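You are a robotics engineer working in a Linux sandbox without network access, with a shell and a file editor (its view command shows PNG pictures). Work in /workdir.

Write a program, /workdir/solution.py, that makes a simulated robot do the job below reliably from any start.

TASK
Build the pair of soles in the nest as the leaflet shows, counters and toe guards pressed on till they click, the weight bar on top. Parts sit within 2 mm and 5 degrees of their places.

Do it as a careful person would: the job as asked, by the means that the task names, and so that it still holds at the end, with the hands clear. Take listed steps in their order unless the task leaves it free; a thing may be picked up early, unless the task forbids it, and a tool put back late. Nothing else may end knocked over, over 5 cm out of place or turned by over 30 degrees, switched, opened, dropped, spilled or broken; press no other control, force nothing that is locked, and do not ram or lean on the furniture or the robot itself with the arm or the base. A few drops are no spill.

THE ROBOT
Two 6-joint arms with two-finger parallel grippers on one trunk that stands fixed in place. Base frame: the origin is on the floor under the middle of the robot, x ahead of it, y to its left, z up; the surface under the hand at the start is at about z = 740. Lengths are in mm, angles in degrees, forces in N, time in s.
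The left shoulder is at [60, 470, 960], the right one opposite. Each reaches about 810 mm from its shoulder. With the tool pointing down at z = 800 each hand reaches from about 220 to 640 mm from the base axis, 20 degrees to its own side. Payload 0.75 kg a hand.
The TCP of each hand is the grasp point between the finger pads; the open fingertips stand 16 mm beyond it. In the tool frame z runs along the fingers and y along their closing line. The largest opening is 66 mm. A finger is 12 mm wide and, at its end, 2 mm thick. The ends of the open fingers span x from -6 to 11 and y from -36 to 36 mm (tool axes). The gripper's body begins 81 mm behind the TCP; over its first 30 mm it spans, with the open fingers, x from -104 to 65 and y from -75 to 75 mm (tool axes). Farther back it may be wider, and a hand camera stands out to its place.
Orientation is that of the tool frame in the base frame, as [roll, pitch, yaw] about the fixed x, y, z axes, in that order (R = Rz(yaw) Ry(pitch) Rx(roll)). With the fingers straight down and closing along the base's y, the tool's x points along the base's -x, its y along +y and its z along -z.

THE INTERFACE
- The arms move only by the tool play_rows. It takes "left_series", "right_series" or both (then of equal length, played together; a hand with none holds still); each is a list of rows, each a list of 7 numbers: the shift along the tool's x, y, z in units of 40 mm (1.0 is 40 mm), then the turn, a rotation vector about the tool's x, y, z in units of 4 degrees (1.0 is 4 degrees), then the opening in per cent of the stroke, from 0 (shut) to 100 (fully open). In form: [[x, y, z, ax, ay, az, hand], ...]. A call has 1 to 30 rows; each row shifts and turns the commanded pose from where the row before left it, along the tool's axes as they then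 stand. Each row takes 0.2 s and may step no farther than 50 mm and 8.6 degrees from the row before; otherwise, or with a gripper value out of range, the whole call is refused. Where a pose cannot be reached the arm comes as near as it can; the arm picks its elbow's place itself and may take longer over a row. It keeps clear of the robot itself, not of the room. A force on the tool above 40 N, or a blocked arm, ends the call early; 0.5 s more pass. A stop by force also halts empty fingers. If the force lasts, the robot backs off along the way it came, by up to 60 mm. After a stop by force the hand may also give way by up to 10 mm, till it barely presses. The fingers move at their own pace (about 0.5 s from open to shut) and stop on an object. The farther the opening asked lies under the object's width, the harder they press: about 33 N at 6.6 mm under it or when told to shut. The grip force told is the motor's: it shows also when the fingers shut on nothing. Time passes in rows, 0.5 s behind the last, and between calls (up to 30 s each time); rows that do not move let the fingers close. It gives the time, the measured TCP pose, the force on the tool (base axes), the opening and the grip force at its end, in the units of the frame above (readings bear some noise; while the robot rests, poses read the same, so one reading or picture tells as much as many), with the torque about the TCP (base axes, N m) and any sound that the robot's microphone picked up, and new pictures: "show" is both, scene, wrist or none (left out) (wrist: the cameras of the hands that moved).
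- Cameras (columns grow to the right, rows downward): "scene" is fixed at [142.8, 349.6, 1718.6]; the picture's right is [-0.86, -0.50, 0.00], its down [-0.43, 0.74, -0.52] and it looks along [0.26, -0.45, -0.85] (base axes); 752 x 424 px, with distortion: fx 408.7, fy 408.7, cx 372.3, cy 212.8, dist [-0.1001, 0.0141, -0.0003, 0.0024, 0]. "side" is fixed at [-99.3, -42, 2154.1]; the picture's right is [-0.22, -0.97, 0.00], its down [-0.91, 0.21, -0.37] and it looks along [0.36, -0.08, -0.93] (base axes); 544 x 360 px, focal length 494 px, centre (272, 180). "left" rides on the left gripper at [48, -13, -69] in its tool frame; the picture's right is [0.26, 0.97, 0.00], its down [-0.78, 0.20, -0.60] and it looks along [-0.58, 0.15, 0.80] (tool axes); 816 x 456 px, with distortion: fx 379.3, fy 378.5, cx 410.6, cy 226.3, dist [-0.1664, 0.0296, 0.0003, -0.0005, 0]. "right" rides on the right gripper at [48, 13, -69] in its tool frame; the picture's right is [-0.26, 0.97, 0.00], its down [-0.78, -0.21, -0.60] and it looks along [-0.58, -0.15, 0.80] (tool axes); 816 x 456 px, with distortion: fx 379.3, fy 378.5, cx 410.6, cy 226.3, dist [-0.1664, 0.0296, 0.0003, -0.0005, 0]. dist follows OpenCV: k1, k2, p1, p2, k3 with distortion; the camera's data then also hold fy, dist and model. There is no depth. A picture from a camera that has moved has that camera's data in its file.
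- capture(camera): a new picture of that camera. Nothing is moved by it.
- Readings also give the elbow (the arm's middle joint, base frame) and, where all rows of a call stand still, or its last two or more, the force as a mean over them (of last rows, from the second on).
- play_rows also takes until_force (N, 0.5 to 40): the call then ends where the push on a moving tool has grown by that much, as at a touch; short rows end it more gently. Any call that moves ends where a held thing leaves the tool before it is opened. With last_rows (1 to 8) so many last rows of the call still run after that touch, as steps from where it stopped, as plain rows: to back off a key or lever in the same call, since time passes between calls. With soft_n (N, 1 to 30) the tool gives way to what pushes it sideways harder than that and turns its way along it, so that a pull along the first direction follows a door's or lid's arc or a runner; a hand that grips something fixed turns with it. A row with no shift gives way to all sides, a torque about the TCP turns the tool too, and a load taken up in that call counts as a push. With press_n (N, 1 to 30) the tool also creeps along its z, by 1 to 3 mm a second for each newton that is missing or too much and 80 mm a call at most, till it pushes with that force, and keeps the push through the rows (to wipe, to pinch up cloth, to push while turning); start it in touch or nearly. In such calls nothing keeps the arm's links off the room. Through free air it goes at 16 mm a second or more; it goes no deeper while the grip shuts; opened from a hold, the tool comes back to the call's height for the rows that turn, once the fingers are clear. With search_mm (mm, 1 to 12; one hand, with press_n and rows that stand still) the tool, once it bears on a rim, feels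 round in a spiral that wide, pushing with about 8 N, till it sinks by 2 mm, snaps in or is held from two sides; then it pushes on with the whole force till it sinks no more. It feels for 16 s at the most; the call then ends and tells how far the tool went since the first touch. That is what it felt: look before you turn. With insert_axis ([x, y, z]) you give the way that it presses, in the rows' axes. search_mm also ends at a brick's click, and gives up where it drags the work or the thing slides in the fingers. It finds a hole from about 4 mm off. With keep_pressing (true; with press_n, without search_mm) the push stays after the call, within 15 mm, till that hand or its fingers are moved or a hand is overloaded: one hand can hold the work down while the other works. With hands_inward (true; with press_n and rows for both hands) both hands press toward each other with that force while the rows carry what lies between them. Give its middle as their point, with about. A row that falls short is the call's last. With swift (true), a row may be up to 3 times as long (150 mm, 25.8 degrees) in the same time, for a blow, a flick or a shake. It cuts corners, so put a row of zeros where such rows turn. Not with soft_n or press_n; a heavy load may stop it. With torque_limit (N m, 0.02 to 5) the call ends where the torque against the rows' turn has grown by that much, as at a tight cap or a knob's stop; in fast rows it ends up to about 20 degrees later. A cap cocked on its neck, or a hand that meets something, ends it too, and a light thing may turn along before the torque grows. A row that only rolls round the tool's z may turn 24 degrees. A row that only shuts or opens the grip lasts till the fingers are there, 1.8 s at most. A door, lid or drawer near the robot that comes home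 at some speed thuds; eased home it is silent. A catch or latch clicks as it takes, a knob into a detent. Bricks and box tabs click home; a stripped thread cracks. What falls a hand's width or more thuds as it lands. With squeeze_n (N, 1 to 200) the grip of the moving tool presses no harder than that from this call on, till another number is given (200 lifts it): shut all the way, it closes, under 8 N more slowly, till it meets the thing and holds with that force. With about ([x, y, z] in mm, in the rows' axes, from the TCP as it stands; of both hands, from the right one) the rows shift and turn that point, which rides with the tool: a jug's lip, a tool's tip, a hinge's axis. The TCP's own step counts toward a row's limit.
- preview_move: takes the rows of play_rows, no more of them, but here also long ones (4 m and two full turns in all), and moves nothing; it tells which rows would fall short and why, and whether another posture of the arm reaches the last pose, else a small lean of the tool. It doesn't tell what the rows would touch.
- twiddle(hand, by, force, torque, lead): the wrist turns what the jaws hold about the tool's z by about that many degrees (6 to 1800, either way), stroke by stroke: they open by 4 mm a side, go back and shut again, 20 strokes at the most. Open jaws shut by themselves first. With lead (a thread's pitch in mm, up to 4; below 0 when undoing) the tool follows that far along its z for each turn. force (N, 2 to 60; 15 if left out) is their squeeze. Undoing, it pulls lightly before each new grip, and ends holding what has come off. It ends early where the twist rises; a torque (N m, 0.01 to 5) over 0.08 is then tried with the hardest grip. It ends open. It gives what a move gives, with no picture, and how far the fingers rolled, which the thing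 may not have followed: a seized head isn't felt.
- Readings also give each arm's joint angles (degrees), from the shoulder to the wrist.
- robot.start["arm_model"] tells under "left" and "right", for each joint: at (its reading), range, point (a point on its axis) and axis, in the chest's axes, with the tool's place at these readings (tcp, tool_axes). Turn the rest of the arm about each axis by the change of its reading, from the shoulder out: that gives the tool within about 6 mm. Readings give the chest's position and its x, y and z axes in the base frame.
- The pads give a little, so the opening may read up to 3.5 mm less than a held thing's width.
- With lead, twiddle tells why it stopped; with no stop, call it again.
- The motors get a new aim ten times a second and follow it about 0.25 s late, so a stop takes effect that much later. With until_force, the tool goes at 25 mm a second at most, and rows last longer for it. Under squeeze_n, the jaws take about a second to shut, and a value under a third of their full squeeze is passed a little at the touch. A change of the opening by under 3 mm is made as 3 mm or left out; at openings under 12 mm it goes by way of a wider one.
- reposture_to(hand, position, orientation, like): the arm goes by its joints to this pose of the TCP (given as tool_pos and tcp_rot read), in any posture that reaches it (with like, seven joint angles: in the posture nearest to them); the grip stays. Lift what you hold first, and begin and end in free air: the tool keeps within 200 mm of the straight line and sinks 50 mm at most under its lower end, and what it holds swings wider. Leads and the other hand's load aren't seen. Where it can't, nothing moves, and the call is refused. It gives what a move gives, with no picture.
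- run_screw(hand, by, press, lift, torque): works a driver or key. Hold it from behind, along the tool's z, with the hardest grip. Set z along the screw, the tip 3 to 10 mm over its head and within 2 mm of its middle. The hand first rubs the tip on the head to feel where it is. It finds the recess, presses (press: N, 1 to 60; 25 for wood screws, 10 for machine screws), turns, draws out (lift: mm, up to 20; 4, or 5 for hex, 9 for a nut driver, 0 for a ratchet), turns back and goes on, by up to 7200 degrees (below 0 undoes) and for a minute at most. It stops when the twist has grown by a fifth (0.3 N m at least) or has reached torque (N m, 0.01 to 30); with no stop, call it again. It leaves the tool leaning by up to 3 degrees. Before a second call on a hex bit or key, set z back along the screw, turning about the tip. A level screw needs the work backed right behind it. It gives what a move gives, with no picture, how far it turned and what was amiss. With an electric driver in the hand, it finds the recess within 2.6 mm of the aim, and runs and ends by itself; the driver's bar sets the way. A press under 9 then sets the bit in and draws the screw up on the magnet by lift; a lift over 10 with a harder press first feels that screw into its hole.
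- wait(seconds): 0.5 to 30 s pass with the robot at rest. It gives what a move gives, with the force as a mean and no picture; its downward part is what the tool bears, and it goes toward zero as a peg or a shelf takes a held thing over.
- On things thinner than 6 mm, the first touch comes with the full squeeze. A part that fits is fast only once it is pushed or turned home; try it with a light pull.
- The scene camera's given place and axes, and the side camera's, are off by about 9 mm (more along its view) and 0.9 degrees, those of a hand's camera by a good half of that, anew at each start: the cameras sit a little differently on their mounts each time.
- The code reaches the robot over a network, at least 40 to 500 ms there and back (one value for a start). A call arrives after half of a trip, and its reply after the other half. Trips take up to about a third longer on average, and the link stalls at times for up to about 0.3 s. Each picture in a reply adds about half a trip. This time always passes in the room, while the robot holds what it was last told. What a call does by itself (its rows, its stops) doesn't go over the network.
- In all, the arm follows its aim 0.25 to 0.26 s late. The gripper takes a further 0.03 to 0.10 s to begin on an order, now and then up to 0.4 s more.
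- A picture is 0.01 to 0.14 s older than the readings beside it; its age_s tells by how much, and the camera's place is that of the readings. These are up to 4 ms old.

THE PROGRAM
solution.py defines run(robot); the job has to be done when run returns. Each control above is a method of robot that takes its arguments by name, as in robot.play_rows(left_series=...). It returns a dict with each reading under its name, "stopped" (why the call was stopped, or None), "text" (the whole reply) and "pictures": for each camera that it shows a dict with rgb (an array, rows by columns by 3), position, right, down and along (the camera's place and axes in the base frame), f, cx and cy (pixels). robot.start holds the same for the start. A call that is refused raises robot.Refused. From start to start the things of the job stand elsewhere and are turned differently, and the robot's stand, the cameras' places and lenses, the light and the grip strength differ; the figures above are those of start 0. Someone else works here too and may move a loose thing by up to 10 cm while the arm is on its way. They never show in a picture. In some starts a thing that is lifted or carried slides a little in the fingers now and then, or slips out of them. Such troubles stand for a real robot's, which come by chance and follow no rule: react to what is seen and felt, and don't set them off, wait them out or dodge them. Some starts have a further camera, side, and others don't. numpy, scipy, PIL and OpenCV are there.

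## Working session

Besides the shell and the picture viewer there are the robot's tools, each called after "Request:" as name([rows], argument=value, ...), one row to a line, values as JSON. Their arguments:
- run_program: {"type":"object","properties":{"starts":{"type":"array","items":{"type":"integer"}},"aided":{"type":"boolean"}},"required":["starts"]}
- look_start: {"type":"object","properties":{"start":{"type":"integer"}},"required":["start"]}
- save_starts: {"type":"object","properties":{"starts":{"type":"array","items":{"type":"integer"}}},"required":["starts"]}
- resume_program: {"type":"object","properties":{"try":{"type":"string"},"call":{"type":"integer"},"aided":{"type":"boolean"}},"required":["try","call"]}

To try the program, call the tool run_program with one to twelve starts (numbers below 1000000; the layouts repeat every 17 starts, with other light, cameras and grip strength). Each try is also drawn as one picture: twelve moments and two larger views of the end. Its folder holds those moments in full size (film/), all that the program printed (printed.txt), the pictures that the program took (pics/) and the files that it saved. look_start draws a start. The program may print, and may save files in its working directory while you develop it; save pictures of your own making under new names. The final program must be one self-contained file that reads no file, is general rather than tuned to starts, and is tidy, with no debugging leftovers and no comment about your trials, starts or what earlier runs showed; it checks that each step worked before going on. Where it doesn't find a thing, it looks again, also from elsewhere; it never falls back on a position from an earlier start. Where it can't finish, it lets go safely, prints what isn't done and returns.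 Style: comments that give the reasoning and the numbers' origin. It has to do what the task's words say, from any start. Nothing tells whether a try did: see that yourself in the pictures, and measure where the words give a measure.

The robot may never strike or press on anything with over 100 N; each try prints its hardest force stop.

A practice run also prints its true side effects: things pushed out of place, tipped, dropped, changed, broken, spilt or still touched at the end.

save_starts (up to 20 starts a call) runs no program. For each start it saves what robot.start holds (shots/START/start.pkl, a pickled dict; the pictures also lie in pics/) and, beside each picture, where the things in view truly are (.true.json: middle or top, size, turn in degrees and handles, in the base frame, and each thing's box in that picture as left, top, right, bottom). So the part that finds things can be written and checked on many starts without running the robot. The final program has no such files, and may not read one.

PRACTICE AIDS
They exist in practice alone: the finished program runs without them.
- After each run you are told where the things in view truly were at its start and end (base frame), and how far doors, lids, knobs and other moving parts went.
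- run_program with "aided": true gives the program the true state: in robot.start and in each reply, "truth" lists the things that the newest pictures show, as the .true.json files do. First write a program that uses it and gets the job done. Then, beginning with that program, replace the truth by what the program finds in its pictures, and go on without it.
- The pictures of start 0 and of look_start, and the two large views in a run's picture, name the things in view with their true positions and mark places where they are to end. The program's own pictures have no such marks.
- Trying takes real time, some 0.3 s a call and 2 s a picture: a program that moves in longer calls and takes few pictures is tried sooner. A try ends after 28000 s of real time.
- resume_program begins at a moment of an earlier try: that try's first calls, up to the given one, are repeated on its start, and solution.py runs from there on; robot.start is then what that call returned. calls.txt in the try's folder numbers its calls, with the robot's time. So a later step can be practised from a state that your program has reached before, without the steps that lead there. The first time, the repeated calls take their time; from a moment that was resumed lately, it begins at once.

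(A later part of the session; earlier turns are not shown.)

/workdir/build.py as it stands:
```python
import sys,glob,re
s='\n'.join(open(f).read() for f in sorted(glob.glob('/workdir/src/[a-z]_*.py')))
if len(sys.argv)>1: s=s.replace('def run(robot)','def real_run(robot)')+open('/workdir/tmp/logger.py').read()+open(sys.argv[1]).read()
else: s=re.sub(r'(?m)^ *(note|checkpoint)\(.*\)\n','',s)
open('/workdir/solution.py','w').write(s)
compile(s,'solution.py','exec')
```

```bash
cd /workdir; cat src/k_job.py; cat tmp/logger.py; cat tmp/x3.py; cat tmp/s.sh
```

```text
# ---------------------------------------------------------------- handling one part

GUIDED = (*WALLS, 'midsole', 'insole', 'weight bar')  # led down by hand; the others drop in from the rim
HOVER = 2.5  # over a rim, so that a landing's scatter of 2 mm doesn't touch it


def feelers(thing):
    """The points of a thing that have to lie true; a round one has only its middle."""
    return thing.shape.outline if period_of(thing.kind) > 1 else np.zeros((1, 3))


def nearest_turn(seat, thing):
    """The seat, turned to the thing as far as that leaves the thing looking the same."""
    turn = yaw_of(thing.pose) - yaw_of(seat)
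    return seat @ flat(0, 0, 0, turn - wrap(turn, period_of(thing.kind)))


def misfit(thing, seat):
    """How far the worst point of a thing lies off its seat: sideways, and above it."""
    outline = SHAPES[thing.name].outline
    error = apply(thing.pose, outline) - apply(nearest_turn(seat, thing), outline)
    return np.array([norm(error[:, :2]).max(), error[:, 2].max()])


class Handler(Bench):
    """Takes parts up and sets them down."""

    def held(self):
        return next((thing for thing in self.map.things if thing.holder), None)

    def lying_on(self, base):
        """The loose parts that lie on a thing."""
        top = heights([base])
        return [part for part in self.others(base, self.nest, *self.built.values())
                if part.pose[2, 3] > base.pose[2, 3] + 1.5 - 3 * (base is self.nest)
                and (at_cells(top, footprint(part, part.pose)) > TABLE).any()]

    def check_on(self, thing, arm):
        """Makes sure, by the arm's newest picture, that a thing is still there and lies free."""
        self.map.loosen(thing, spread((1.5, 1.5, 0), (0, 0, 1)))
        picture, before = Picture(arm, *arm.snapshot()), thing.pose
        self.absorb([picture], wanted=self.missing())
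        note(' view', self.map.support([picture], thing), to_twist(inverse(before) @ thing.pose) / spread(1, 1), thing.pose[:3, 3], picture=picture)
        if 0 <= self.borne_out([picture], thing) < 0.4:
            self.hunt(thing, before[:3, 3])
            raise Setback('it is not where it was')
        if self.lying_on(thing):
            raise Setback('something lies on it')

    def take(self, thing, arm, grasp):
        clear = thing.shape.height - grasp.tips + 7
        self.go(arm, raised(thing.pose @ grasp.hand, clear + 45), grip=grasp.opening, show=True)
        self.check_on(thing, arm)
        arm.land(raised(thing.pose @ grasp.hand, clear), show=True)
        self.check_on(thing, arm)
        goal, leeway = thing.pose @ grasp.hand, (grasp.opening - grasp.width) / 2
        arm.true_up(goal, TIP + np.outer((-0.5, 0.5), (0, grasp.opening, 0)), clear, 0.3 * leeway)
        arm.lower(raised(goal, 0.5))
        arm.dip(goal[2, 3] + 0.5)
        found = inverse(arm.hand) @ thing.pose
        # 15 N hold the soft parts without marring them; the hard ones get the full squeeze.
        arm.set_grip(0, squeeze_n=200 if thing.kind in (*WALLS, 'weight bar', 'shank') else 15)
        note(' grip', arm.opening, grasp.width, arm.squeeze, (arm.hand - goal)[:3, 3], arm.push)
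        if not 0.4 * grasp.width < arm.opening < grasp.width + 3:
            self.map.loosen(thing, spread((3, 3, 0), (0, 0, 5)))
            raise Setback('the fingers did not find it')
        self.enter_held(thing, arm, grasp, found)
        arm.move(raised(arm.hand, 25))

    def enter_held(self, thing, arm, grasp, found):
        """Enters a thing as held: where the open hand found it, centred and squared by the fingers."""
        off = to_twist(found @ grasp.hand) * [1, 0, 1, 0, 1, 0]
        thing.grasp = grasp
        self.map.put(thing, from_twist(off) @ inverse(grasp.hand), spread((0.6, 0.6, 0.4), 1.5), arm)

    def enter_released(self, thing, level):
        pose = thing.pose
        self.map.put(thing, flat(*pose[:2, 3], level, yaw_of(pose)), spread((1, 1, 1.5), (2, 2, 1.5)))

    def measure_held(self, thing):
        """Measures the held thing and what is under it, and gives its pose in the hand."""
        arm = thing.holder
        # The pads give by 0.04 mm per newton; the rest of the lost width is the thing's own give.
        share = min(1.0, (arm.opening + 0.04 * arm.squeeze) / thing.grasp.width)
        thing.shape = SHAPES[thing.name].squashed(thing.grasp.hand, share)
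        shot, before = arm.snapshot(), thing.value
        self.map.loosen(thing, spread((0.4, 0.3, 0.2), 0.5))
        picture = Picture(arm, *shot)
        self.absorb([picture], 14)
        if self.borne_out([picture], thing) < 0.55:  # it may have slid or turned in the fingers
            note('  doubt', self.map.support([picture], thing), picture=picture)
            hand, camera = self.map.hand(picture), self.map.camera(picture)
            steps = np.eye(6)[[0, 2, 4, 5]] * spread(3, 8)
            best = max((Sighting(picture, camera, thing, hand @ shift(*TIP) @ from_twist(step)
                                 @ shift(*-TIP) @ before, spread(4, 10), self.others())
                        for step in np.vstack([0 * steps[0], steps, -steps, 2 * steps, -2 * steps])),
                       key=lambda sighting: sighting.hits)
            shape, picture = thing.shape, Picture(arm, *shot)
            self.map.put(thing, inverse(hand) @ best.pose, spread(1, 2), arm)
            thing.shape = shape
            self.absorb([picture], 8)
        note(' held', self.map.support([picture], thing), to_twist(inverse(before) @ thing.value) / spread(1, 1), arm.opening, picture.wobble / spread(1, 1), picture=picture)
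        if self.borne_out([picture], thing) < 0.35:
            raise Setback('it does not show in the fingers as it should')
        return from_twist(picture.wobble) @ thing.value

    def line_up(self, thing, seat, height, tolerance, dip=0.0):
        """Brings the held thing true over its seat, until a picture bears that out."""
        for attempt in range(5):
            held = self.measure_held(thing)
            goal = nearest_turn(seat(), thing) @ inverse(held)
            if not thing.holder.true_up(goal, apply(held, feelers(thing)), height,
                                        tolerance + 0.15 * attempt, dip):
                break
        return goal

    def lead_down(self, thing, seat):
        """Leads the held thing past its rim and down to its seat; gives whether it got there."""
        arm, rim = thing.holder, HOLD[thing.kind][1]
        goal = self.line_up(thing, seat, rim + HOVER, 0.45 if thing.kind == 'midsole' else 0.6, HOVER)
        arm.snapped = False
        if not arm.dip(goal[2, 3] + rim - 3):
            return False
        if thing.kind == 'midsole':  # the fingers can't follow it into the outsole
            self.measure_held(thing)
            note('  down', misfit(thing, seat()), arm.push)
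            return misfit(thing, seat())[1] < rim - 0.5
        arm.lower(raised(goal, HOVER if thing.kind == 'insole' else 0.0), show=True)
        self.measure_held(thing)
        note('  down', misfit(thing, seat()), arm.push)
        if misfit(thing, seat())[1] > 0.7 * rim and not arm.snapped:
            return False
        if thing.kind == 'insole':  # the walls leave it 2 mm of play, so it is lined up once more
            self.line_up(thing, seat, HOVER, 0.6)
            return True
        arm.dip(goal[2, 3])
        if thing.kind in WALLS and not arm.snapped:
            arm.press(35)
            return arm.snapped
        return True

    def put(self, thing, seat, turn):
        """Puts the held thing into its seat; seat is a function, as the pictures keep refining it."""
        arm, rim = thing.holder, HOLD[thing.kind][1]
        for _ in range(4):
            self.go(arm, raised(seat() @ turn @ inverse(thing.value), rim + 14), show=True)
            if thing.kind not in GUIDED:
                self.line_up(thing, seat, rim + HOVER, 0.45)
                break
            if self.lead_down(thing, seat):
                break
        else:
            raise Setback('it does not go in')
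        note('  let go', misfit(thing, seat()), to_twist(inverse(nearest_turn(seat(), thing)) @ thing.pose) / spread(1, 1))
        self.let_go(thing, seat()[2, 3])

    def let_go(self, thing, level):
        arm, pose = thing.holder, thing.pose
        self.enter_released(thing, level)
        arm.set_grip(thing.grasp.opening - 3)
        note('  opened', (arm.hand @ inverse(thing.grasp.hand))[:3, 3] - pose[:3, 3])
        arm.move(raised(arm.hand, 25))

    def set_down(self, thing, spot):
        """Sets the held thing on the table."""
        arm, goal = thing.holder, spot @ thing.grasp.hand
        self.go(arm, raised(goal, 10))
        arm.lower(raised(goal, 1))
        arm.dip(goal[2, 3] + 1)
        self.let_go(thing, TABLE)
        self.map.put(thing, thing.pose, spread((3, 3, 0.15), (0.05, 0.05, 5)))

    def free_hand(self):
        """After a setback: what the hand still holds is set down, what it lost is looked for."""
        arm, thing = self.working, self.held()
        if thing:
            arm.set_grip(0)
        if thing and arm.opening > 0.4 * thing.grasp.width:
            self.set_down(thing, Planner(self, thing).spot_for_held())
        elif thing:
            self.hunt(thing, thing.pose[:3, 3])
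        elif arm and arm.grip == 0:
            arm.set_grip(min(arm.opening + LEEWAY - 3, STROKE))


# ---------------------------------------------------------------- the job

class Job(Handler):
    """Fills the seats in the leaflet's order."""

    def seat(self, kind, foot):
        """Where a part belongs, going by the part that takes it."""
        if kind == 'weight bar':
            return self.nest.pose @ shift(z=OUTSOLE_FLOOR + 14 + 4)
        if kind == 'outsole':
            return self.nest.pose @ shift(y=POCKET_Y * SIDES[foot])
        if kind == 'midsole':
            return self.built['outsole', foot].pose @ shift(z=OUTSOLE_FLOOR)
        midsole = self.built['midsole', foot].pose
        if kind in RECESS:
            x, y = RECESS[kind]
            return midsole @ shift(x, -SIDES[foot] * y, 14 - SHAPES[kind].height)
        if kind in WALLS:
            return midsole @ shift(WALLS[kind][0], 0, 10 - OUTSOLE_FLOOR)
        return midsole @ shift(z=14)

    def allow_for_play(self):
        """A touch can shift the soles within their play of about a mm."""
        for part in self.built.values():
            self.map.loosen(part, spread((0.4, 0.4, 0), (0, 0, 0.2)))

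    # ---- checking

    def fills_recess(self, picture, thing, seat):
        """Whether an insert's colour fills its recess and keeps inside it, give or take 2 pixels."""
        outline = thing.shape.outline
        along = np.roll(outline, -1, 0) - np.roll(outline, 1, 0)
        outward = np.cross(along, (0, 0, 1)) / norm(along)[:, None]
        rings = [outline + offset * outward + [0, 0, thing.shape.height] for offset in (-1.6, 1.6)]
        rgb = at_pixels(picture.image, project(apply(inverse(self.map.camera(picture)) @ seat, rings)))
        if thing.shape.look in CHROMA:
            inside, outside = likeness(rgb, thing.shape.look) > 0.5
        else:
            inside, outside = rgb[..., 1] < 0.55 * np.median(rgb[1, :, 1])
        note('  fill', inside.mean(), outside.mean(), picture=picture)
        return inside.mean() > 0.9 and outside.mean() < 0.05

    def sits(self, thing, kind, foot):
        """Whether the map has a thing on its seat; one that lies on a rim is 3.6 mm high or more."""
        seat = self.seat(kind, foot)
        aside, above = misfit(thing, seat)
        return norm((thing.pose - seat)[:2, 3]) < 1.6 and aside < 3.0 and above < 1.8

    def inspect(self, thing, kind, foot):
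        """Looks at a placed part from two sides, as one view can't tell a high edge from a far one."""
        self.allow_for_play()
        pictures = self.pictures_from(self.views(
            self.seat(kind, foot)[:3, 3], 150 + thing.shape.radius, 2, apart=95 * DEG))
        if kind in RECESS:
            self.map.forget(thing)
            self.absorb(pictures)
            if all([self.fills_recess(p, thing, self.seat(kind, foot)) for p in pictures]):
                self.map.put(thing, self.seat(kind, foot), spread((0.5, 0.5, 0.1), (0.1, 0.1, 1)))
                return True
        else:
            self.absorb(pictures)
            note('  after', self.map.support(pictures, thing), misfit(thing, self.seat(kind, foot)), to_twist(inverse(nearest_turn(self.seat(kind, foot), thing)) @ thing.pose) / spread(1, 1), thing.pose[:3, 3], picture=pictures[-1])
            if self.borne_out(pictures, thing) > 0.5:
                return kind in WALLS or self.sits(thing, kind, foot)
        self.hunt(thing, self.seat(kind, foot)[:3, 3])
        return thing in self.map.things and self.sits(thing, kind, foot)

    # ---- building

    def choose(self, kind, foot):
        """The part for a seat: of two like ones, that on the nest, else that on the foot's side."""
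        spare = [p for p in self.parts if p.kind == kind and p.foot in (foot, None)
                 and p not in self.built.values()]
        if not any(p in self.map.things for p in spare):
            self.hunt(spare[0])
        spare = [p for p in spare if p in self.map.things]
        if not spare:
            raise Setback('it is nowhere to be seen')
        on_nest = self.lying_on(self.nest)
        return max(spare, key=lambda p: (p in on_nest, p.pose[1, 3] * SIDES.get(foot, 0)))

    def carry(self, thing, arm, grasp, spot):
        """Takes a thing to a spot on the table."""
        if arm is None:
            self.hunt(thing, thing.pose[:3, 3])
            raise Setback(f'no arm can take the {thing.name}')
        note(' carry', thing.name, thing.pose[:3, 3], arm.side, spot[:3, 3], yaw_of(spot) / DEG)
        self.take(thing, arm, grasp)
        self.set_down(thing, spot)

    def advance(self, kind, foot):
        """Makes the next move toward filling a seat: clears the way, hands the part on, or fits it."""
        thing = self.choose(kind, foot)
        for other in self.lying_on(self.nest) + self.lying_on(thing):
            if other is not thing:
                return self.carry(other, *Planner(self, other).by_way_of_table(other.pose)[1:])
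        planner, turns = Planner(self, thing), turns_of(kind)
        height = {'insole': HOVER, 'midsole': 3.0}.get(kind, (kind not in GUIDED) * (HOLD[kind][1] + HOVER))
        goals = [raised(self.seat(kind, foot) @ turn, height) for turn in turns]
        cost, arm, grasp, k = planner.best(thing.pose, goals)
        note(kind, foot, thing.pose[:3, 3], 'cost', cost, arm and arm.side, grasp and np.degrees(np.arcsin(grasp.hand[2, 0])))
        if cost > 10:
            roundabout, *leg = planner.by_way_of_table(thing.pose, goals)
            if roundabout + 6 <= cost:
                return self.carry(thing, *leg)
        self.take(thing, arm, grasp)
        self.allow_for_play()
        self.put(thing, lambda: self.seat(kind, foot), turns[k])
        if self.inspect(thing, kind, foot):
            self.map.settle(thing, self.seat(kind, foot)[2, 3])
            self.built[kind, foot] = thing
        note('RESULT', kind, foot, (kind, foot) in self.built)

    def fill(self, kind, foot):
        """Works on one seat till it is filled; gives the last setback if that fails."""
        trouble = 'it does not sit'
        for _ in range(10):
            checkpoint(self)
            try:
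                self.free_hand()
                self.advance(kind, foot)
            except Setback as setback:
                trouble = str(setback)
                note('SETBACK', setback)
            if (kind, foot) in self.built:
                return None
        return trouble

    def build(self):
        for kind, foot in ORDER:
            trouble = (kind, foot) not in self.built and self.fill(kind, foot)
            if trouble:
                print(f'Stopped at the {foot or ""} {kind}: {trouble}')
                return


def run(robot):
    job = Job(robot)
    job.survey()
    job.build()

import sys,pickle,time,os,traceback,glob,types,io,json
np.set_printoptions(precision=2,suppress=True,linewidth=250)
cv2.setNumThreads(1)
G={}
class Logged:
    def __init__(s,robot):
        s.r=robot;s.start=robot.start;s.Refused=robot.Refused;s.log=[];s.n=0;s.t=robot.start['time_s']
    def __getattr__(s,name):
        if name.startswith('__') or name=='r': raise AttributeError(name)
        def f(**kw):
            d=getattr(s.r,name)(**kw);s.n+=1;s.t=d.get('time_s',s.t)
            s.log.append((name,kw,{k:(v if k!='pictures' else {c:s.n for c in v}) for k,v in d.items()}))
            for l in d.get('text','').split('\n'):
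                if 'sound' in l.lower() or 'heard' in l.lower(): print('   ##',l)
            if d.get('stopped'): print('   ## stopped',d['stopped'])
            return d
        return f
def overlay(W,pic,sc=1,text='',crop=None):
    im=cv2.resize((np.sqrt(np.clip(pic.image,0,255)/255)*255).astype('u1'),None,fx=sc,fy=sc,interpolation=cv2.INTER_CUBIC);cam=W.camera(pic);scene=[(t,cam@W.seen(pic,t)) for t in W.things];lab=pic.draw(cam,scene)
    big=cv2.resize(lab//2,None,fx=sc,fy=sc,interpolation=cv2.INTER_NEAREST)
    for k,t in enumerate(W.things):
        e=pic.edges(cam,scene,lab,k,3);seen=W.seen(pic,t)
        for u,m in zip(project(apply(seen,e.points)),e.misses(seen)): cv2.circle(im,tuple(np.rint((u+.5)*sc-.5).astype(int)),1,(0,255,0) if abs(m)<1 else (255,0,0),-1)
        if len(e.points)<.5*e.expected or not e.expected:
            cs,_=cv2.findContours((big==k+1).astype('u1'),cv2.RETR_LIST,cv2.CHAIN_APPROX_NONE);cv2.drawContours(im,cs,-1,(255,0,255),1)
    cv2.putText(im,text,(5,20),0,.6,(255,255,0),2)
    return im
def note(*a,picture=None):
    R=G['R'];print('%4d %5.0f'%(R.n,R.t),*[round(float(x),2) if isinstance(x,(float,np.floating)) else x for x in a])
    if picture is not None:
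        os.makedirs('o',exist_ok=True);cv2.imwrite('o/%04d.jpg'%R.n,overlay(G['job'].map,picture,1,'%d %s'%(R.n,a[0]))[...,::-1],[1,93])
class _P(pickle.Pickler):
    def persistent_id(s,o):
        if isinstance(o,Logged): return ('robot',)
        if isinstance(o,type) and globals().get(o.__name__) is o: return ('class',o.__name__)
        if isinstance(o,Shape): return next((('shape',k) for k,v in SHAPES.items() if v is o),None)
        if isinstance(o,dict) and 'rgb' in o: return ('none',)
class _U(pickle.Unpickler):
    def persistent_load(s,p):
        return {'robot':lambda:G.get('R'),'class':lambda:globals()[p[1]],'shape':lambda:SHAPES[p[1]],'none':lambda:None}[p[0]]()
def checkpoint(job):
    R=G['R'];os.makedirs('ck',exist_ok=True)
    with open('ck/%04d_%.1f.pkl'%(R.n,R.t),'wb') as f: _P(f).dump(job)
def upgrade(job):
    for a in job.arms.values(): a.__dict__.setdefault('barred',[])
    return job
def restore(R):
    if R.start['time_s']==0: return None
    st=os.getcwd().split('_start')[1].split('_')[0]
    fs=sorted(glob.glob('/workdir/runs/*_start%s*/ck/*_%.1f.pkl'%(st,R.start['time_s'])))
    print('restoring',fs,os.getcwd())
    R.n=int(os.path.basename(fs[-1]).split('_')[0]);job=_U(open(fs[-1],'rb')).load()
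    for a in job.arms.values(): a.reply=dict(a.reply,pictures={})
    upgrade(job)
    return job
def run(robot):
    R=G['R']=Logged(robot);sys.stdout=open('out.txt','w',buffering=1);t0=time.process_time()
    try: main(R)
    except Exception: traceback.print_exc(file=sys.stdout);sys.stdout=sys.__stdout__;print(traceback.format_exc()[-600:])
    finally:
        print('cpu',time.process_time()-t0,'sim',R.t)
        pickle.dump(({k:v for k,v in robot.start.items() if k!='pictures'},R.log),open('log.pkl','wb'));sys.stdout=sys.__stdout__
def main(robot):
    job=G['job']=restore(robot)
    if job is None:
        job=G['job']=Job(robot);job.survey()
        for t in job.parts: note(t.name,t.pose[:3,3] if t in job.map.things else 'MISSING')
    job.build()
#!/bin/bash
# usage: s.sh run from to [all]
f=$(ls -d /workdir/runs/$1*)/out.txt
awk -v a=$2 -v b=$3 '($1+0>=a && $1+0<=b && $1 ~ /^[0-9]+$/){p=1} ($1 ~ /^[0-9]+$/ && $1+0>b){p=0} p' $f | sed -E 's/np.float64\((-?[0-9]+\.[0-9]{0,2})[0-9e-]*\)/\1/g; s/ +/ /g; s/\[ /[/g; s/ \]/]/g' | (if [ -z "$4" ]; then grep -v -E "servo| dip "; else cat; fi) | cut -c1-170
```

```bash
cd /workdir; cat tmp/rp.py; cat tmp/w10.py; cat tmp/ck.py; cat tmp/dev.py; cat tmp/tr.py; ls runs | tail -30; ls tmp
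```

```text
# perception-only replay of a recorded try:  python tmp/rp.py run [from_ck] [to_call]
exec(open('/workdir/tmp/ck.py').read())
import re
class Replay:
    def __init__(s,run,first=0,out='/workdir/tmp/o'):
        s.run=run=glob.glob('/workdir/runs/'+run)[0];s.S,s.L=pickle.load(open(run+'/log.pkl','rb'))
        s.cks=sorted(glob.glob(run+'/ck/*'));s.off=0
        if s.S['time_s']>0: s.off=int(os.path.basename(s.cks[0])[:4])
        s.cks=[c for c in s.cks if int(os.path.basename(c)[:4])>=first]
        s.lines=[(int(l.split()[0]),l.split()[2:]) for l in open(run+'/out.txt') if re.match(r' *\d+ +\d+ ',l)]
        fs=[f for f in sorted(glob.glob(run+'/pics/*.png'),key=lambda f:(int(os.path.basename(f).split('_')[0]),f)) if '/000_' not in f]
        ks=[(m+s.off,c) for m,(_,_,r) in enumerate(s.L,1) for c in sorted(r.get('pictures') or {})]
        s.files={m:(c,f) for (m,c),f in zip(ks,fs[len(fs)-len(ks):])}
        G['R']=s.R=NS(n=0,t=0);s.B=G['job']=load(s.cks[0]);os.makedirs(out,exist_ok=True);os.chdir(out)
    def at(s,n):
        s.R.n=n;r=next(r for _,_,r in s.L[n-1-s.off::-1] if 'left_width' in r);s.R.t=r['time_s']
        for a in s.B.arms.values():
            a.read(dict(r,pictures={}));a.aim=a.joints
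        if n in s.files:
            c,f=s.files[n];a=s.B.arms[c];a.reply['pictures']={c:{'rgb':cv2.imread(f)[...,::-1]}};return a
    def pic(s,n):
        a=s.at(n);return Picture(a,*a.snapshot())
    def go(s,last=9999):
        B=s.B
        for ck,nxt in zip(s.cks,s.cks[1:]):
            a,b=(int(os.path.basename(c)[:4]) for c in (ck,nxt))
            if a>=last: break
            ev=[(n,w) for n,w in s.lines if a<n<=b or (n==a and 'cost' in w)]
            N=load(nxt);O=load(ck)
            ch=[k for k,(p,q) in enumerate(zip(O.parts,N.parts)) if q.grasp is not None and (p.grasp is None or not np.allclose(p.value,q.value,atol=.0) and (not np.allclose(p.grasp.hand,q.grasp.hand)))]
            head=next((w for n,w in ev if 'cost' in w),None)
            if head is None: continue
            i=next(k for k,x in enumerate(head) if x in('left','right','None'));kind,foot=' '.join(head[:i]),(None if head[i]=='None' else head[i])
            thing=B.parts[ch[0]] if ch else B.choose(kind,foot);grasp=N.parts[B.parts.index(thing)].grasp
            print('--',kind,foot,thing.name);arm=None;done=set()
            for n,w in ev:
              try:
                if w[0]=='view': arm=s.at(n);B.check_on(thing,arm)
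                elif w[0]=='grip':
                    s.at(n-1);found=inverse(arm.hand)@thing.pose;s.at(n)
                    if .4*grasp.width<arm.opening<grasp.width+3: B.enter_held(thing,arm,grasp,found);B.allow_for_play()
                elif w[0]=='held': s.at(n);s.held=B.measure_held(thing)
                elif w[0]=='let':
                    s.at(n);seat=B.seat(kind,foot);v=thing.value;thing.value=s.held
                    note('  let go',misfit(thing,seat),to_twist(inverse(nearest_turn(seat,thing))@thing.pose)/spread(1,1));thing.value=v
                    B.enter_released(thing,seat[2,3])
                elif w[0]=='opened' and thing.holder:
                    s.at(n-1);B.enter_released(thing,TABLE);B.map.put(thing,thing.pose,spread((3,3,.15),(.05,.05,5)))
                elif w[0] in('after','fill') and 'a' not in done:
                    done.add('a');ns=[m for m in sorted(s.files) if m<=n][-2:];B.pictures_from=lambda v:[s.pic(m) for m in ns];B.hunt=lambda *a:print('HUNT')
                    r=B.inspect(thing,kind,foot);print('   now',r,'was',(kind,foot) in N.built)
                    if (kind,foot) in N.built: B.map.settle(thing,B.seat(kind,foot)[2,3]);B.built[kind,foot]=thing
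              except Setback as e: print('SETBACK',e)
if __name__=='__main__':
    Replay(sys.argv[1],int(sys.argv[2]) if len(sys.argv)>2 else 0).go(int(sys.argv[3]) if len(sys.argv)>3 else 9999)
exec(open('/workdir/tmp/rp.py').read().split("if __name__")[0])
SHAPES.update({'heel cushion': slab('orange', oval(15, 15), 8,by_rims=True),'ball pad': slab('red', oval(18, 10.5), 8,by_rims=True),'side pad': slab('yellow', oval(10.5, 10.5), 8,by_rims=True)})
def inspect(self, thing, kind, foot):
        self.allow_for_play()
        pictures = self.pictures_from(0)
        self.absorb(pictures)
        note('  after', self.map.support(pictures, thing), misfit(thing, self.seat(kind, foot)), to_twist(inverse(nearest_turn(self.seat(kind, foot), thing)) @ thing.pose) / spread(1, 1), thing.pose[:3, 3], picture=pictures[-1])
        for p in pictures:
            c=project(self.map.seen(p,thing)[:3,3]).astype(int);ims.append(_ov(self.map,p,3,crop=(c[1]-55,c[1]+45,c[0]-55,c[0]+55)))
        return True
Job.inspect=inspect;ims=[]
Replay('019_start5',154).go(306);mont(ims,4)
exec(open('/workdir/tmp/dev.py').read());_ov=overlay;exec(open('/workdir/tmp/logger.py').read())
def load(f): return upgrade(_U(open(f,'rb')).load())
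def pic_of(run,B,n,side=None):
    S,L=pickle.load(open(run+'/log.pkl','rb'));fs=[f for f in sorted(glob.glob(run+'/pics/*.png'),key=lambda f:(int(os.path.basename(f).split('_')[0]),f)) if '/000_' not in f]
    ks=[(m,c) for m,(_,_,r) in enumerate(L,1) for c in sorted(r.get('pictures') or {})];fs=fs[len(fs)-len(ks):]
    (m,side),f=next(x for x in zip(ks,fs) if x[0][0]==n);a=B.arms[side]
    r=next(r for _,_,r in L[n-1::-1] if side+'_width' in r);a.read(dict(r,pictures={}))
    return Picture(a,cv2.imread(f)[...,::-1],a.joints,a.opening)
import sys,pickle,time,json,glob,types
for _f in sorted(glob.glob('/workdir/src/[a-'+globals().get('UPTO','z')+']_*.py')): exec(compile(open(_f).read(),_f,'exec'))
sys.path.insert(0,'/workdir/tmp');from tr import truth
from scipy.spatial.transform import Rotation as Rot
np.set_printoptions(precision=2,suppress=True,linewidth=200)
_,FX,_=pickle.load(open('/workdir/tmp/fing2.pkl','rb'))
def mont(ims,cols,fn='/workdir/tmp/a.png',sc=1):
    ims=[cv2.resize(np.clip(i,0,255).astype('u1'),None,fx=sc,fy=sc,interpolation=cv2.INTER_AREA if sc<1 else cv2.INTER_CUBIC) for i in ims]
    while len(ims)%cols: ims.append(ims[0]*0)
    cv2.imwrite(fn,np.vstack([np.hstack(ims[i:i+cols]) for i in range(0,len(ims),cols)])[...,::-1])
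def overlay(W,pic,sc=1,text='',crop=None):
    im=cv2.resize((np.sqrt(np.clip(pic.image,0,255)/255)*255).astype('u1'),None,fx=sc,fy=sc,interpolation=cv2.INTER_CUBIC);cam=W.camera(pic);scene=[(t,cam@W.seen(pic,t)) for t in W.things];lab=pic.draw(cam,scene)
    big=cv2.resize(lab//2,None,fx=sc,fy=sc,interpolation=cv2.INTER_NEAREST)
    for k,t in enumerate(W.things):
        e=pic.edges(cam,scene,lab,k,3);seen=W.seen(pic,t)
        for u,m in zip(project(apply(seen,e.points)),e.misses(seen)): cv2.circle(im,tuple(np.rint((u+.5)*sc-.5).astype(int)),1,(0,255,0) if abs(m)<1 else (255,0,0),-1)
        if len(e.points)<.5*e.expected or not e.expected:
            cs,_=cv2.findContours((big==k+1).astype('u1'),cv2.RETR_LIST,cv2.CHAIN_APPROX_NONE);cv2.drawContours(im,cs,-1,(255,0,255),1)
    if crop: im=im[crop[0]*sc:crop[1]*sc,crop[2]*sc:crop[3]*sc].copy()
    cv2.putText(im,text,(5,20),0,.6,(255,255,0),2)
    return im
NS=types.SimpleNamespace
import json,glob
def truth(i):
    out={}
    for f in sorted(glob.glob(f'/workdir/shots/{i}/pics/000_*.true.json')):
        for t in json.load(open(f))['things']:
            out[(t['name'],tuple(t['centre']))]=t
    return list(out.values())
009_start5
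009_start6
009_start7
009_start8
010_start5
010_start7
011_start7
012_start4
012_start5
012_start6
013_start5
014_start4
015_start1
015_start2
015_start3
016_start1
016_start2
017_start1
017_start2
018_start1
018_start2
019_start10
019_start13
019_start5
019_start6
019_start8
019_start9
020_start1
020_start2
021_start2
B0.pkl
B1.pkl
B2.pkl
B3.pkl
B4.pkl
B5.pkl
B6.pkl
B7.pkl
B8.pkl
__pycache__
a.png
arm1.py
b.png
b1.py
b2.py
cal.py
cal12.pkl
cal2.py
cal6.pkl
cal7.pkl
ck.py
cmd.py
col.py
cov.py
db.pkl
db.py
db2.py
dev.py
dyn.py
eng.py
err.py
f_arm_v2.py
find1.py
find2.py
find3.py
fing.pkl
fing.py
fing2.pkl
fing2.py
jl.py
l5.py
leaf.py
load.py
logger.py
m.py
o
o.py
o0.txt
o1.txt
o2.txt
out0.npy
p7.py
p8.py
pin.py
plan1.py
probe_rows.pkl
q1.txt
q2.txt
reg.py
rp.py
s.sh
sole.pkl
sole.py
sole_old.pkl
src_v1
stiff.py
stiff2.py
t.py
tr.py
tx.py
v.py
w1.py
w10.py
w2.py
w3.py
w4.py
w5.py
w6.py
w7.py
w8.py
w9.py
wall.pkl
wall.py
wall0.pkl
wall2.py
wall3.py
x1.py
x10.py
x2.py
x3.py
x4.py
x5.py
x6.py
x7.py
x8.py
x9.py
```

```bash
cd /workdir; for r in runs/019_*; do echo == $r; grep -E "RESULT|SETBACK|Stopped|MISSING|carry|cpu" $r/out.txt | sed -E 's/ +/ /g' | awk '{$2="";print}' | cut -c1-60 | tr '\n' ';' | sed -E 's/RESULT //g; s/True/T/g'| cut -c1-1500; echo; done
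```

```text
== runs/019_start10
54  outsole left False;68  outsole left False;90  outsole left False;111  outsole left False;129  outsole left False;145  outsole left False;172  outsole left False;185  outsole left False;198  outsole left False;221  outsole left False;Stopped  the left outsole: it does not sit;cpu  sim 551.4;

== runs/019_start13
67  outsole left False;95  outsole left T;113  outsole right T;140  midsole left False;154  midsole left False;176  midsole left T;197  midsole right False;211  midsole right False;216  SETBACK the fingers did not find it;232  midsole right False;247  midsole right T;291  SETBACK the hand does not settle;292  SETBACK there is no room to set it down;293  SETBACK there is no room to set it down;294  SETBACK there is no room to set it down;295  SETBACK there is no room to set it down;296  SETBACK there is no room to set it down;297  SETBACK there is no room to set it down;298  SETBACK there is no room to set it down;299  SETBACK there is no room to set it down;300  SETBACK there is no room to set it down;Stopped  the left shank: there is no room to set it down;cpu  sim 757.3;

== runs/019_start5
57  outsole left T;74  outsole right T;103  midsole left False;121  midsole left T;137  midsole right False;154  midsole right T;175  shank left T;200  shank right T;218  heel cushion left T;233  heel cushion right T;253  side pad left T;269  side pad right T;292  ball pad left T;306  ball pad right T;355  toe guard left T;384  toe guard right T;412  heel counter left T;450  heel counter right T;480  SETBACK the hand does not settle;512  SETBACK the hand does not settle;545  SETBACK the hand does not settle;576  SETBACK the hand does not settle;608  SETBACK the hand does not settle;664  SETBACK the hand does not settle;698  SETBACK the hand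 does not settle;731  SETBACK the hand does not settle;764  SETBACK the hand does not settle;811  SETBACK the hand does not settle;Stopped  the left insole: the hand does not settle;cpu  sim 2134.5;

== runs/019_start6
34  carry shank [418.69 -42.07 750.5 ] right [ 440. -280. 74;61  outsole left T;77  outsole right T;101  midsole left T;121  midsole right T;126  SETBACK it is not where it was;129  SETBACK no arm can take the shank;132  SETBACK no arm can take the shank;135  SETBACK no arm can take the shank;135  SETBACK no free way there;135  SETBACK no free way there;135  SETBACK no free way there;135  SETBACK no free way there;135  SETBACK no free way there;135  SETBACK no free way there;Stopped  the left shank: no free way there;cpu  sim 445.9;

== runs/019_start8
34  carry shank [354.62 61.87 752.01] left [400. 260. 740.] ;71  outsole left T;95  outsole right False;119  outsole right False;141  outsole right False;163  outsole right False;186  outsole right False;206  outsole right False;224  outsole right T;254  midsole left T;258  SETBACK the arm fell short;260  SETBACK the arm fell short;262  SETBACK the arm fell short;264  SETBACK the arm fell short;266  SETBACK the arm fell short;268  SETBACK the arm fell short;270  SETBACK the arm fell short;272  SETBACK the arm fell short;274  SETBACK the arm fell short;276  SETBACK the arm fell short;Stopped  the right midsole: the arm fell short;cpu  sim 606.6;

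== runs/019_start9
60  outsole left T;83  outsole right T;83  carry left midsole [264.8 166.95 739.82] left [360. 80. ;127  midsole left T;143  midsole right T;166  shank left T;190  SETBACK stopped in row 7 (right hand): the force on the;191  SETBACK there is no room to set it down;192  SETBACK there is no room to set it down;193  SETBACK there is no room to set it down;194  SETBACK there is no room to set it down;195  SETBACK there is no room to set it down;196  SETBACK there is no room to set it down;197  SETBACK there is no room to set it down;198  SETBACK there is no room to set it down;199  SETBACK there is no room to set it down;Stopped  the right shank: there is no room to set it down;cpu  sim 539.0;
```

```bash
cd /workdir; python build.py tmp/x3.py
```

```text
(no output)
```

Request:
resume_program(try="019_start5", call=450)

```text
start 5: the program ran to its end; ended at 1716 s after 205 calls; force stops 2, the hardest at 40 N; side effects: none; picture: runs/022_start5/film.png
truly, at the start (base frame, mm): left outsole middle [326.0, 109.0, 745.0], turned -94.0 degrees; left midsole middle [308.0, 215.0, 747.0], turned -89.0 degrees; heel cushion middle [504.0, 153.0, 744.0], turned -175.0 degrees; ball pad middle [652.0, 151.0, 744.0], turned 55.0 degrees; side pad middle [554.0, 177.0, 744.0], turned -125.0 degrees; shank middle [559.0, 405.0, 742.0], turned 171.0 degrees; left insole middle [368.0, 345.0, 752.0], turned -76.0 degrees; right outsole middle [299.0, -326.0, 745.0], turned -85.0 degrees; right midsole middle [291.0, -436.0, 747.0], turned -92.0 degrees; heel cushion middle [490.0, -399.0, 744.0], turned 14.0 degrees; ball pad middle [622.0, -486.0, 744.0], turned 57.0 degrees; side pad middle [441.0, -490.0, 744.0], turned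 168.0 degrees; shank middle [545.0, -498.0, 742.0], turned 178.0 degrees; right insole middle [293.0, -523.0, 752.0], turned -90.0 degrees; weight bar middle [470.0, -105.0, 746.0], turned -90.0 degrees; left heel counter middle [530.0, 81.0, 757.0], turned 1.0 degrees
truly, at the end (base frame, mm): left outsole middle [321.0, -54.0, 753.0], turned -90.0 degrees; left midsole middle [321.0, -54.0, 759.0], turned -90.0 degrees; heel cushion middle [253.0, -55.0, 762.0], turned 149.0 degrees; ball pad middle [372.0, -71.0, 762.0], turned 91.0 degrees; side pad middle [362.0, -39.0, 762.0], turned -129.0 degrees; shank middle [308.0, -51.0, 764.0], turned 90.0 degrees; left insole middle [322.0, -54.0, 768.0], turned -90.0 degrees; right outsole middle [321.0, -156.0, 753.0], turned -90.0 degrees; right midsole middle [321.0, -156.0, 759.0], turned -90.0 degrees; heel cushion middle [253.0, -157.0, 762.0], turned 12.0 degrees; ball pad middle [372.0, -140.0, 762.0], turned 90.0 degrees; side pad middle [363.0, -172.0, 762.0], turned 170.0 degrees; shank middle [308.0, -159.0, 764.0], turned 90.0 degrees; right insole middle [321.0, -157.0, 768.0], turned -90.0 degrees; weight bar middle [320.0, -104.0, 776.0], turned -90.0 degrees; left heel counter middle [251.0, -54.0, 775.0], turned -91.0 degrees
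```

```bash
cd /workdir; bash tmp/s.sh 022_start5 0 9999 | head -120
```

```text
 450 1244 insole left [370.83 344.12 750.44] cost 5.35 left -20.0
 452 1252 view (78, 83) [-0.4 0.3 -0.02 -0.1 0.03 -0.18] [370.37 344.31 750.43]
 453 1255 view (61, 69) [0.76 0.03 0.02 -0.12 0.01 0.18] [371.11 344.52 750.45]
 457 1263 grip 40.5 40.3 15.0 [-1.04 0.27 -0.07] 3.8
 459 1270 held (29, 29) [-0.21 -0.61 -0.16 0.4 -0.4 -1.42] 40.5 [0.35 -0.17 -0.19 0.06 -0.06 0.02]
 466 1282 held (32, 32) [-0.19 -0.11 0.04 0.25 -0.05 -0.07] 40.5 [0.3 0.02 -0.15 0.01 -0.01 0.01]
 468 1285 held (32, 32) [-0.06 -0.04 0.03 0.11 -0.04 -0.06] 40.5 [0.41 -0.24 0.01 0.11 -0.08 0.04]
 470 1290 held (29, 32) [-0.32 -0.05 -0.03 0.14 -0.03 0.04] 40.5 [0.3 -0.02 -0.04 0.08 0.02 -0.03]
 470 1290 down [0.59 1.1] 3.8
 470 1290 held (30, 32) [-0.18 -0.04 -0.01 0.31 -0.02 -0.01] 40.5 [0.29 -0.02 -0.02 0.07 0.02 -0.03]
 474 1298 held (31, 32) [0.05 0.11 0.15 -0.2 0.02 0.13] 40.5 [0.33 0.07 -0.16 -0.06 -0.04 -0.13]
 474 1298 let go [0.42 1.29] [-0.14 -0.2 1.03 -0.18 0.13 0.12]
 475 1300 opened [1.45 0.78 0.42]
 479 1317 after (208, 229) [1.15 0.73] [0.86 0.51 0.43 -0.41 0.1 0.13] [325.63 -55.19 766.]
 479 1317 RESULT insole left True
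 479 1317 insole right [297.72 -524.54 749.92] cost 0.75 right 0.0
 480 1323 view (86, 86) [-0.32 0.01 0.03 -0.04 0.02 0.08] [297.4 -524.53 749.95]
 481 1326 view (94, 94) [-0.01 -0.1 0.07 -0.04 0.05 0.01] [297.39 -524.64 750.02]
 486 1337 grip 40.8 40.3 12.7 [0.58 -0.72 -0.05] 1.5
 488 1344 held (66, 67) [0.35 0.34 0.46 0.16 0.26 0.63] 40.8 [0.22 -0.13 -0.03 0.05 -0. -0.04]
 496 1358 held (67, 67) [-0.07 -0. 0.1 0.05 -0.01 0.04] 40.8 [0.14 0.07 0.03 0.04 0. -0.01]
 499 1365 held (67, 67) [-0.18 0.09 0.12 -0.07 -0.11 0.03] 40.8 [0.13 -0.22 0.08 -0.04 -0.05 -0.01]
 499 1365 down [0.55 4.5] 0.9
 499 1365 held (67, 67) [-0.1 0.03 0.07 -0.06 -0. 0.01] 40.8 [0.05 -0.19 0.1 -0.04 -0.04 -0.01]
 499 1365 let go [0.54 4.57] [0.03 0.53 4.36 -0.04 -0.13 -0.]
 500 1367 opened [0.67 -0.46 -0.9]
 503 1378 after (201, 220) [1.95 1.41] [1.3 1.17 0.38 -1.21 0.41 -0.15] [325.35 -156.31 766.04]
 503 1378 RESULT insole right False
 503 1378 insole right [325.35 -156.31 766.04] cost 0.0 right 0.0
 504 1384 view (87, 96) [-0.45 0.13 0.06 0.38 -0.01 -0.01] [324.9 -156.19 766.09]
 505 1387 view (89, 98) [0.09 0.05 0.17 0.65 0.06 -0.11] [324.98 -156.14 766.26]
 507 1391 grip 41.1 40.3 12.7 [-0.59 0.49 0.32] 2.3
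 509 1396 doubt (26, 59)
 509 1396 held (40, 40) [0.05 0.13 6.58 2.38 -18.14 0.03] 40.8 [0.11 -0.11 -0.17 0.04 0.04 -0.]
 515 1408 held (51, 51) [0.21 0.23 1.14 2.66 -0.53 0.29] 40.8 [-0.22 0.03 0.07 -0.01 0.05 0.01]
 517 1411 held (51, 52) [0.19 0.02 0.23 0.55 0.21 -0.12] 40.8 [-0.12 0.03 -0.17 0.02 0.01 -0.]
 520 1418 held (47, 54) [0.03 0.19 -0.08 -0.23 1.89 0.16] 40.8 [-0.36 0.13 -0.07 0.1 -0.06 -0.02]
 520 1418 down [0.79 5.58] 1.4
 520 1418 held (47, 54) [0. 0.02 0. -0.06 0.07 -0.] 40.8 [-0.32 0.04 -0.1 0.1 -0.08 -0.02]
 533 1442 held (52, 53) [0.01 0.02 -0.11 -0.05 0.47 0.08] 40.8 [-0.32 0.42 0.35 0.3 0. -0.27]
 536 1447 held (51, 53) [-0.12 0.04 0.04 -0.05 -0.3 0.03] 40.8 [-0.2 0.55 0.3 0.25 -0.03 -0.2]
 536 1447 let go [0.79 4.39] [-0.38 0.11 3.64 -0.47 0.4 -0.33]
 537 1450 opened [-1.63 -3.02 -6.97]
 540 1460 after (193, 211) [1.77 0.2] [0.32 1.59 -0.63 -1.17 0.28 -0.09] [324.03 -158.22 765.03]
 540 1460 RESULT insole right False
 540 1460 insole right [324.03 -158.22 765.03] cost 0.0 right 0.0
 541 1467 view (69, 96) [-0.18 -0.03 0.22 -0.12 0.11 -0.06] [323.85 -158.25 765.25]
 542 1470 view (86, 99) [0.65 -0.14 0.36 0.98 0.22 -0.12] [324.5 -158.38 765.61]
 544 1474 grip 41.1 40.3 13.2 [0.7 0.25 -1.01] 0.4
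 546 1478 held (41, 60) [0.8 -0.24 0.85 -1.55 -6.07 -0.61] 41.1 [0.1 0.08 -0.1 0.01 0.02 -0.05]
 552 1488 held (47, 57) [-0.43 0.3 1.24 3.37 -1.13 0.49] 41.1 [-0.02 0.13 -0.06 -0. 0.04 -0.05]
 560 1503 held (54, 54) [-0.37 0.09 0.53 0.39 0.04 0.02] 41.1 [0.07 0.14 0.03 0.03 0.02 -0.01]
 563 1508 held (53, 53) [-0.23 0.03 0.32 0.24 0.04 -0.02] 41.1 [0.13 0.16 -0.17 0.04 0.01 -0.02]
 566 1512 held (53, 53) [-0.19 0.05 0.21 0.02 0.01 0.02] 41.1 [0.04 0.13 -0.16 0.02 0.02 -0.08]
 570 1521 held (41, 67) [-0.65 -0.16 0.17 -0.39 2.14 -0.89] 40.8 [0.22 -0.36 0.07 -0.04 0.01 0.01]
 570 1521 down [3.48 16.77] 17.1
 570 1521 held (38, 66) [-0.16 -0.04 0.66 -0.61 0.51 0.49] 40.8 [0.16 -0.28 0.11 -0.02 -0. 0.01]
 580 1540 doubt (28, 67)
 580 1540 held (62, 65) [-2.76 1.11 5.1 -0.84 -3.46 0.56] 41.1 [-0.19 0.23 0.12 0.06 0.03 0.05]
 584 1552 SETBACK the hand bears on something
 589 1562 opened [4.57 -1.85 -9.49]
 590 1564 insole right [316.14 -299.02 740.] cost 0.0 right 0.0
 591 1566 view (97, 97) [2.24 -1.58 0.02 -0. 0.01 -0.01] [318.38 -300.59 740.02]
 592 1570 view (96, 98) [-0.12 0.01 0.02 0. 0.05 -0.1] [318.26 -300.58 740.04]
 594 1574 grip 41.1 40.3 14.4 [1.71 0.17 -0.35] 1.1
 596 1579 held (67, 67) [0.54 0.11 0.59 0.19 -0.32 -0.27] 41.1 [-0.06 -0.04 0.08 0.06 -0.04 -0.06]
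 600 1586 held (66, 67) [-0.04 -0.03 0.11 0.08 -0.02 0.02] 41.1 [-0.21 0.13 0.04 -0. 0.01 -0.04]
 603 1593 held (65, 67) [-0.17 0.09 0.23 0.21 -0.85 0.1] 41.1 [0.48 -0.18 0.03 -0.03 -0.02 0.04]
 603 1593 down [2.22 5.01] 0.3
 603 1593 held (65, 67) [-0.17 0.03 0.15 -0.01 0.02 -0.] 41.1 [0.36 -0.2 0.12 -0.05 -0.03 0.02]
 606 1597 held (64, 67) [0.06 0. 0. -0.21 0.35 0.06] 41.1 [0.27 -0.04 -0.09 -0.08 -0.03 0.07]
 606 1597 let go [0.33 3.39] [0.09 0.13 2.64 -0.18 -0.45 0.11]
 607 1600 opened [2.09 0.3 -1.02]
 610 1611 after (195, 214) [1.27 0.74] [1. -0.12 -0.27 -1.18 0.41 0.33] [324.83 -157.48 765.39]
 610 1611 RESULT insole right True
 610 1611 weight bar None [473.36 -105.74 739.4] cost 0.32 right -10.0
 611 1615 view (86, 92) [0.66 -0.21 -0.01 0. 0. -0.01] [474.02 -105.95 739.39]
 612 1618 view (76, 85) [-0.09 0.06 -0. 0. 0. 0.02] [473.93 -105.89 739.39]
 614 1622 grip 21.8 22.0 30.7 [0.53 -0.99 -2.23] 2.7
 ## stopped stopped in row 4 (right hand): the force on the tool passed its limit at 40 N (the readings are from after the stop); the commanded pose is now the measured o
 616 1626 SETBACK stopped in row 4 (right hand): the force on the tool passed its limit at 40 N (the readings are from after the stop); the commanded pose is now the meas
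 620 1635 opened [0.1 -1.65 -2.04]
 621 1637 weight bar None [480.86 -118.41 740.] cost 0.29 right -10.0
 622 1640 view (82, 89) [-0.12 -1.11 -0.05 0. 0. -0.41] [480.73 -119.52 739.95]
 623 1643 view (86, 95) [0.24 -0.12 -0.04 0.01 0. 0.13] [480.97 -119.65 739.91]
 628 1654 grip 21.8 22.0 30.9 [-0.18 0.54 0.96] -0.7
 ## stopped stopped in row 4 (right hand): the force on the tool passed its limit at 40 N (the readings are from after the stop); the commanded pose is now the measured o
 630 1658 SETBACK stopped in row 4 (right hand): the force on the tool passed its limit at 40 N (the readings are from after the stop); the commanded pose is now the meas
 634 1666 opened [-0.24 0.85 0.96]
 635 1668 weight bar None [480.57 -141.16 740.] cost 0.25 right -10.0
 636 1671 view (85, 91) [-0.04 0.56 -0.05 0. 0. 0.24] [480.52 -140.6 739.95]
 637 1674 view (81, 96) [0.09 -0.25 -0.06 0.01 0. 0.03] [480.61 -140.85 739.89]
 640 1680 grip 21.8 22.0 31.0 [0.12 0.5 0.46] 1.0
 642 1686 held (40, 42) [-0.08 -0. -0.33 1.18 0.82 0.27] 21.8 [0.27 -0.07 0.11 -0.05 -0.07 -0.11]
 647 1694 held (42, 44) [-0.02 0. -0.14 -0.11 0.33 -0.02] 21.8 [0.24 -0.05 0.31 -0.07 -0.06 -0.08]
 651 1703 held (43, 44) [-0.04 -0. -0.12 0.58 0.24 -0.03] 21.8 [0.28 0.1 -0.01 -0.06 -0.17 -0.01]
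 651 1703 down [1.17 0.76] -0.6
 651 1703 let go [1.17 0.76] [0.39 -1.03 -0.1 0.35 0.49 0.07]
 652 1705 opened [0.23 0.89 1.24]
 655 1716 after (230, 239) [0.54 0.02] [0.28 -0.02 -0.73 0.33 -0.19 -0.12] [323.9 -105.51 768.99]
 655 1716 RESULT weight bar None True
cpu 18.042949395 sim 1715.7
```

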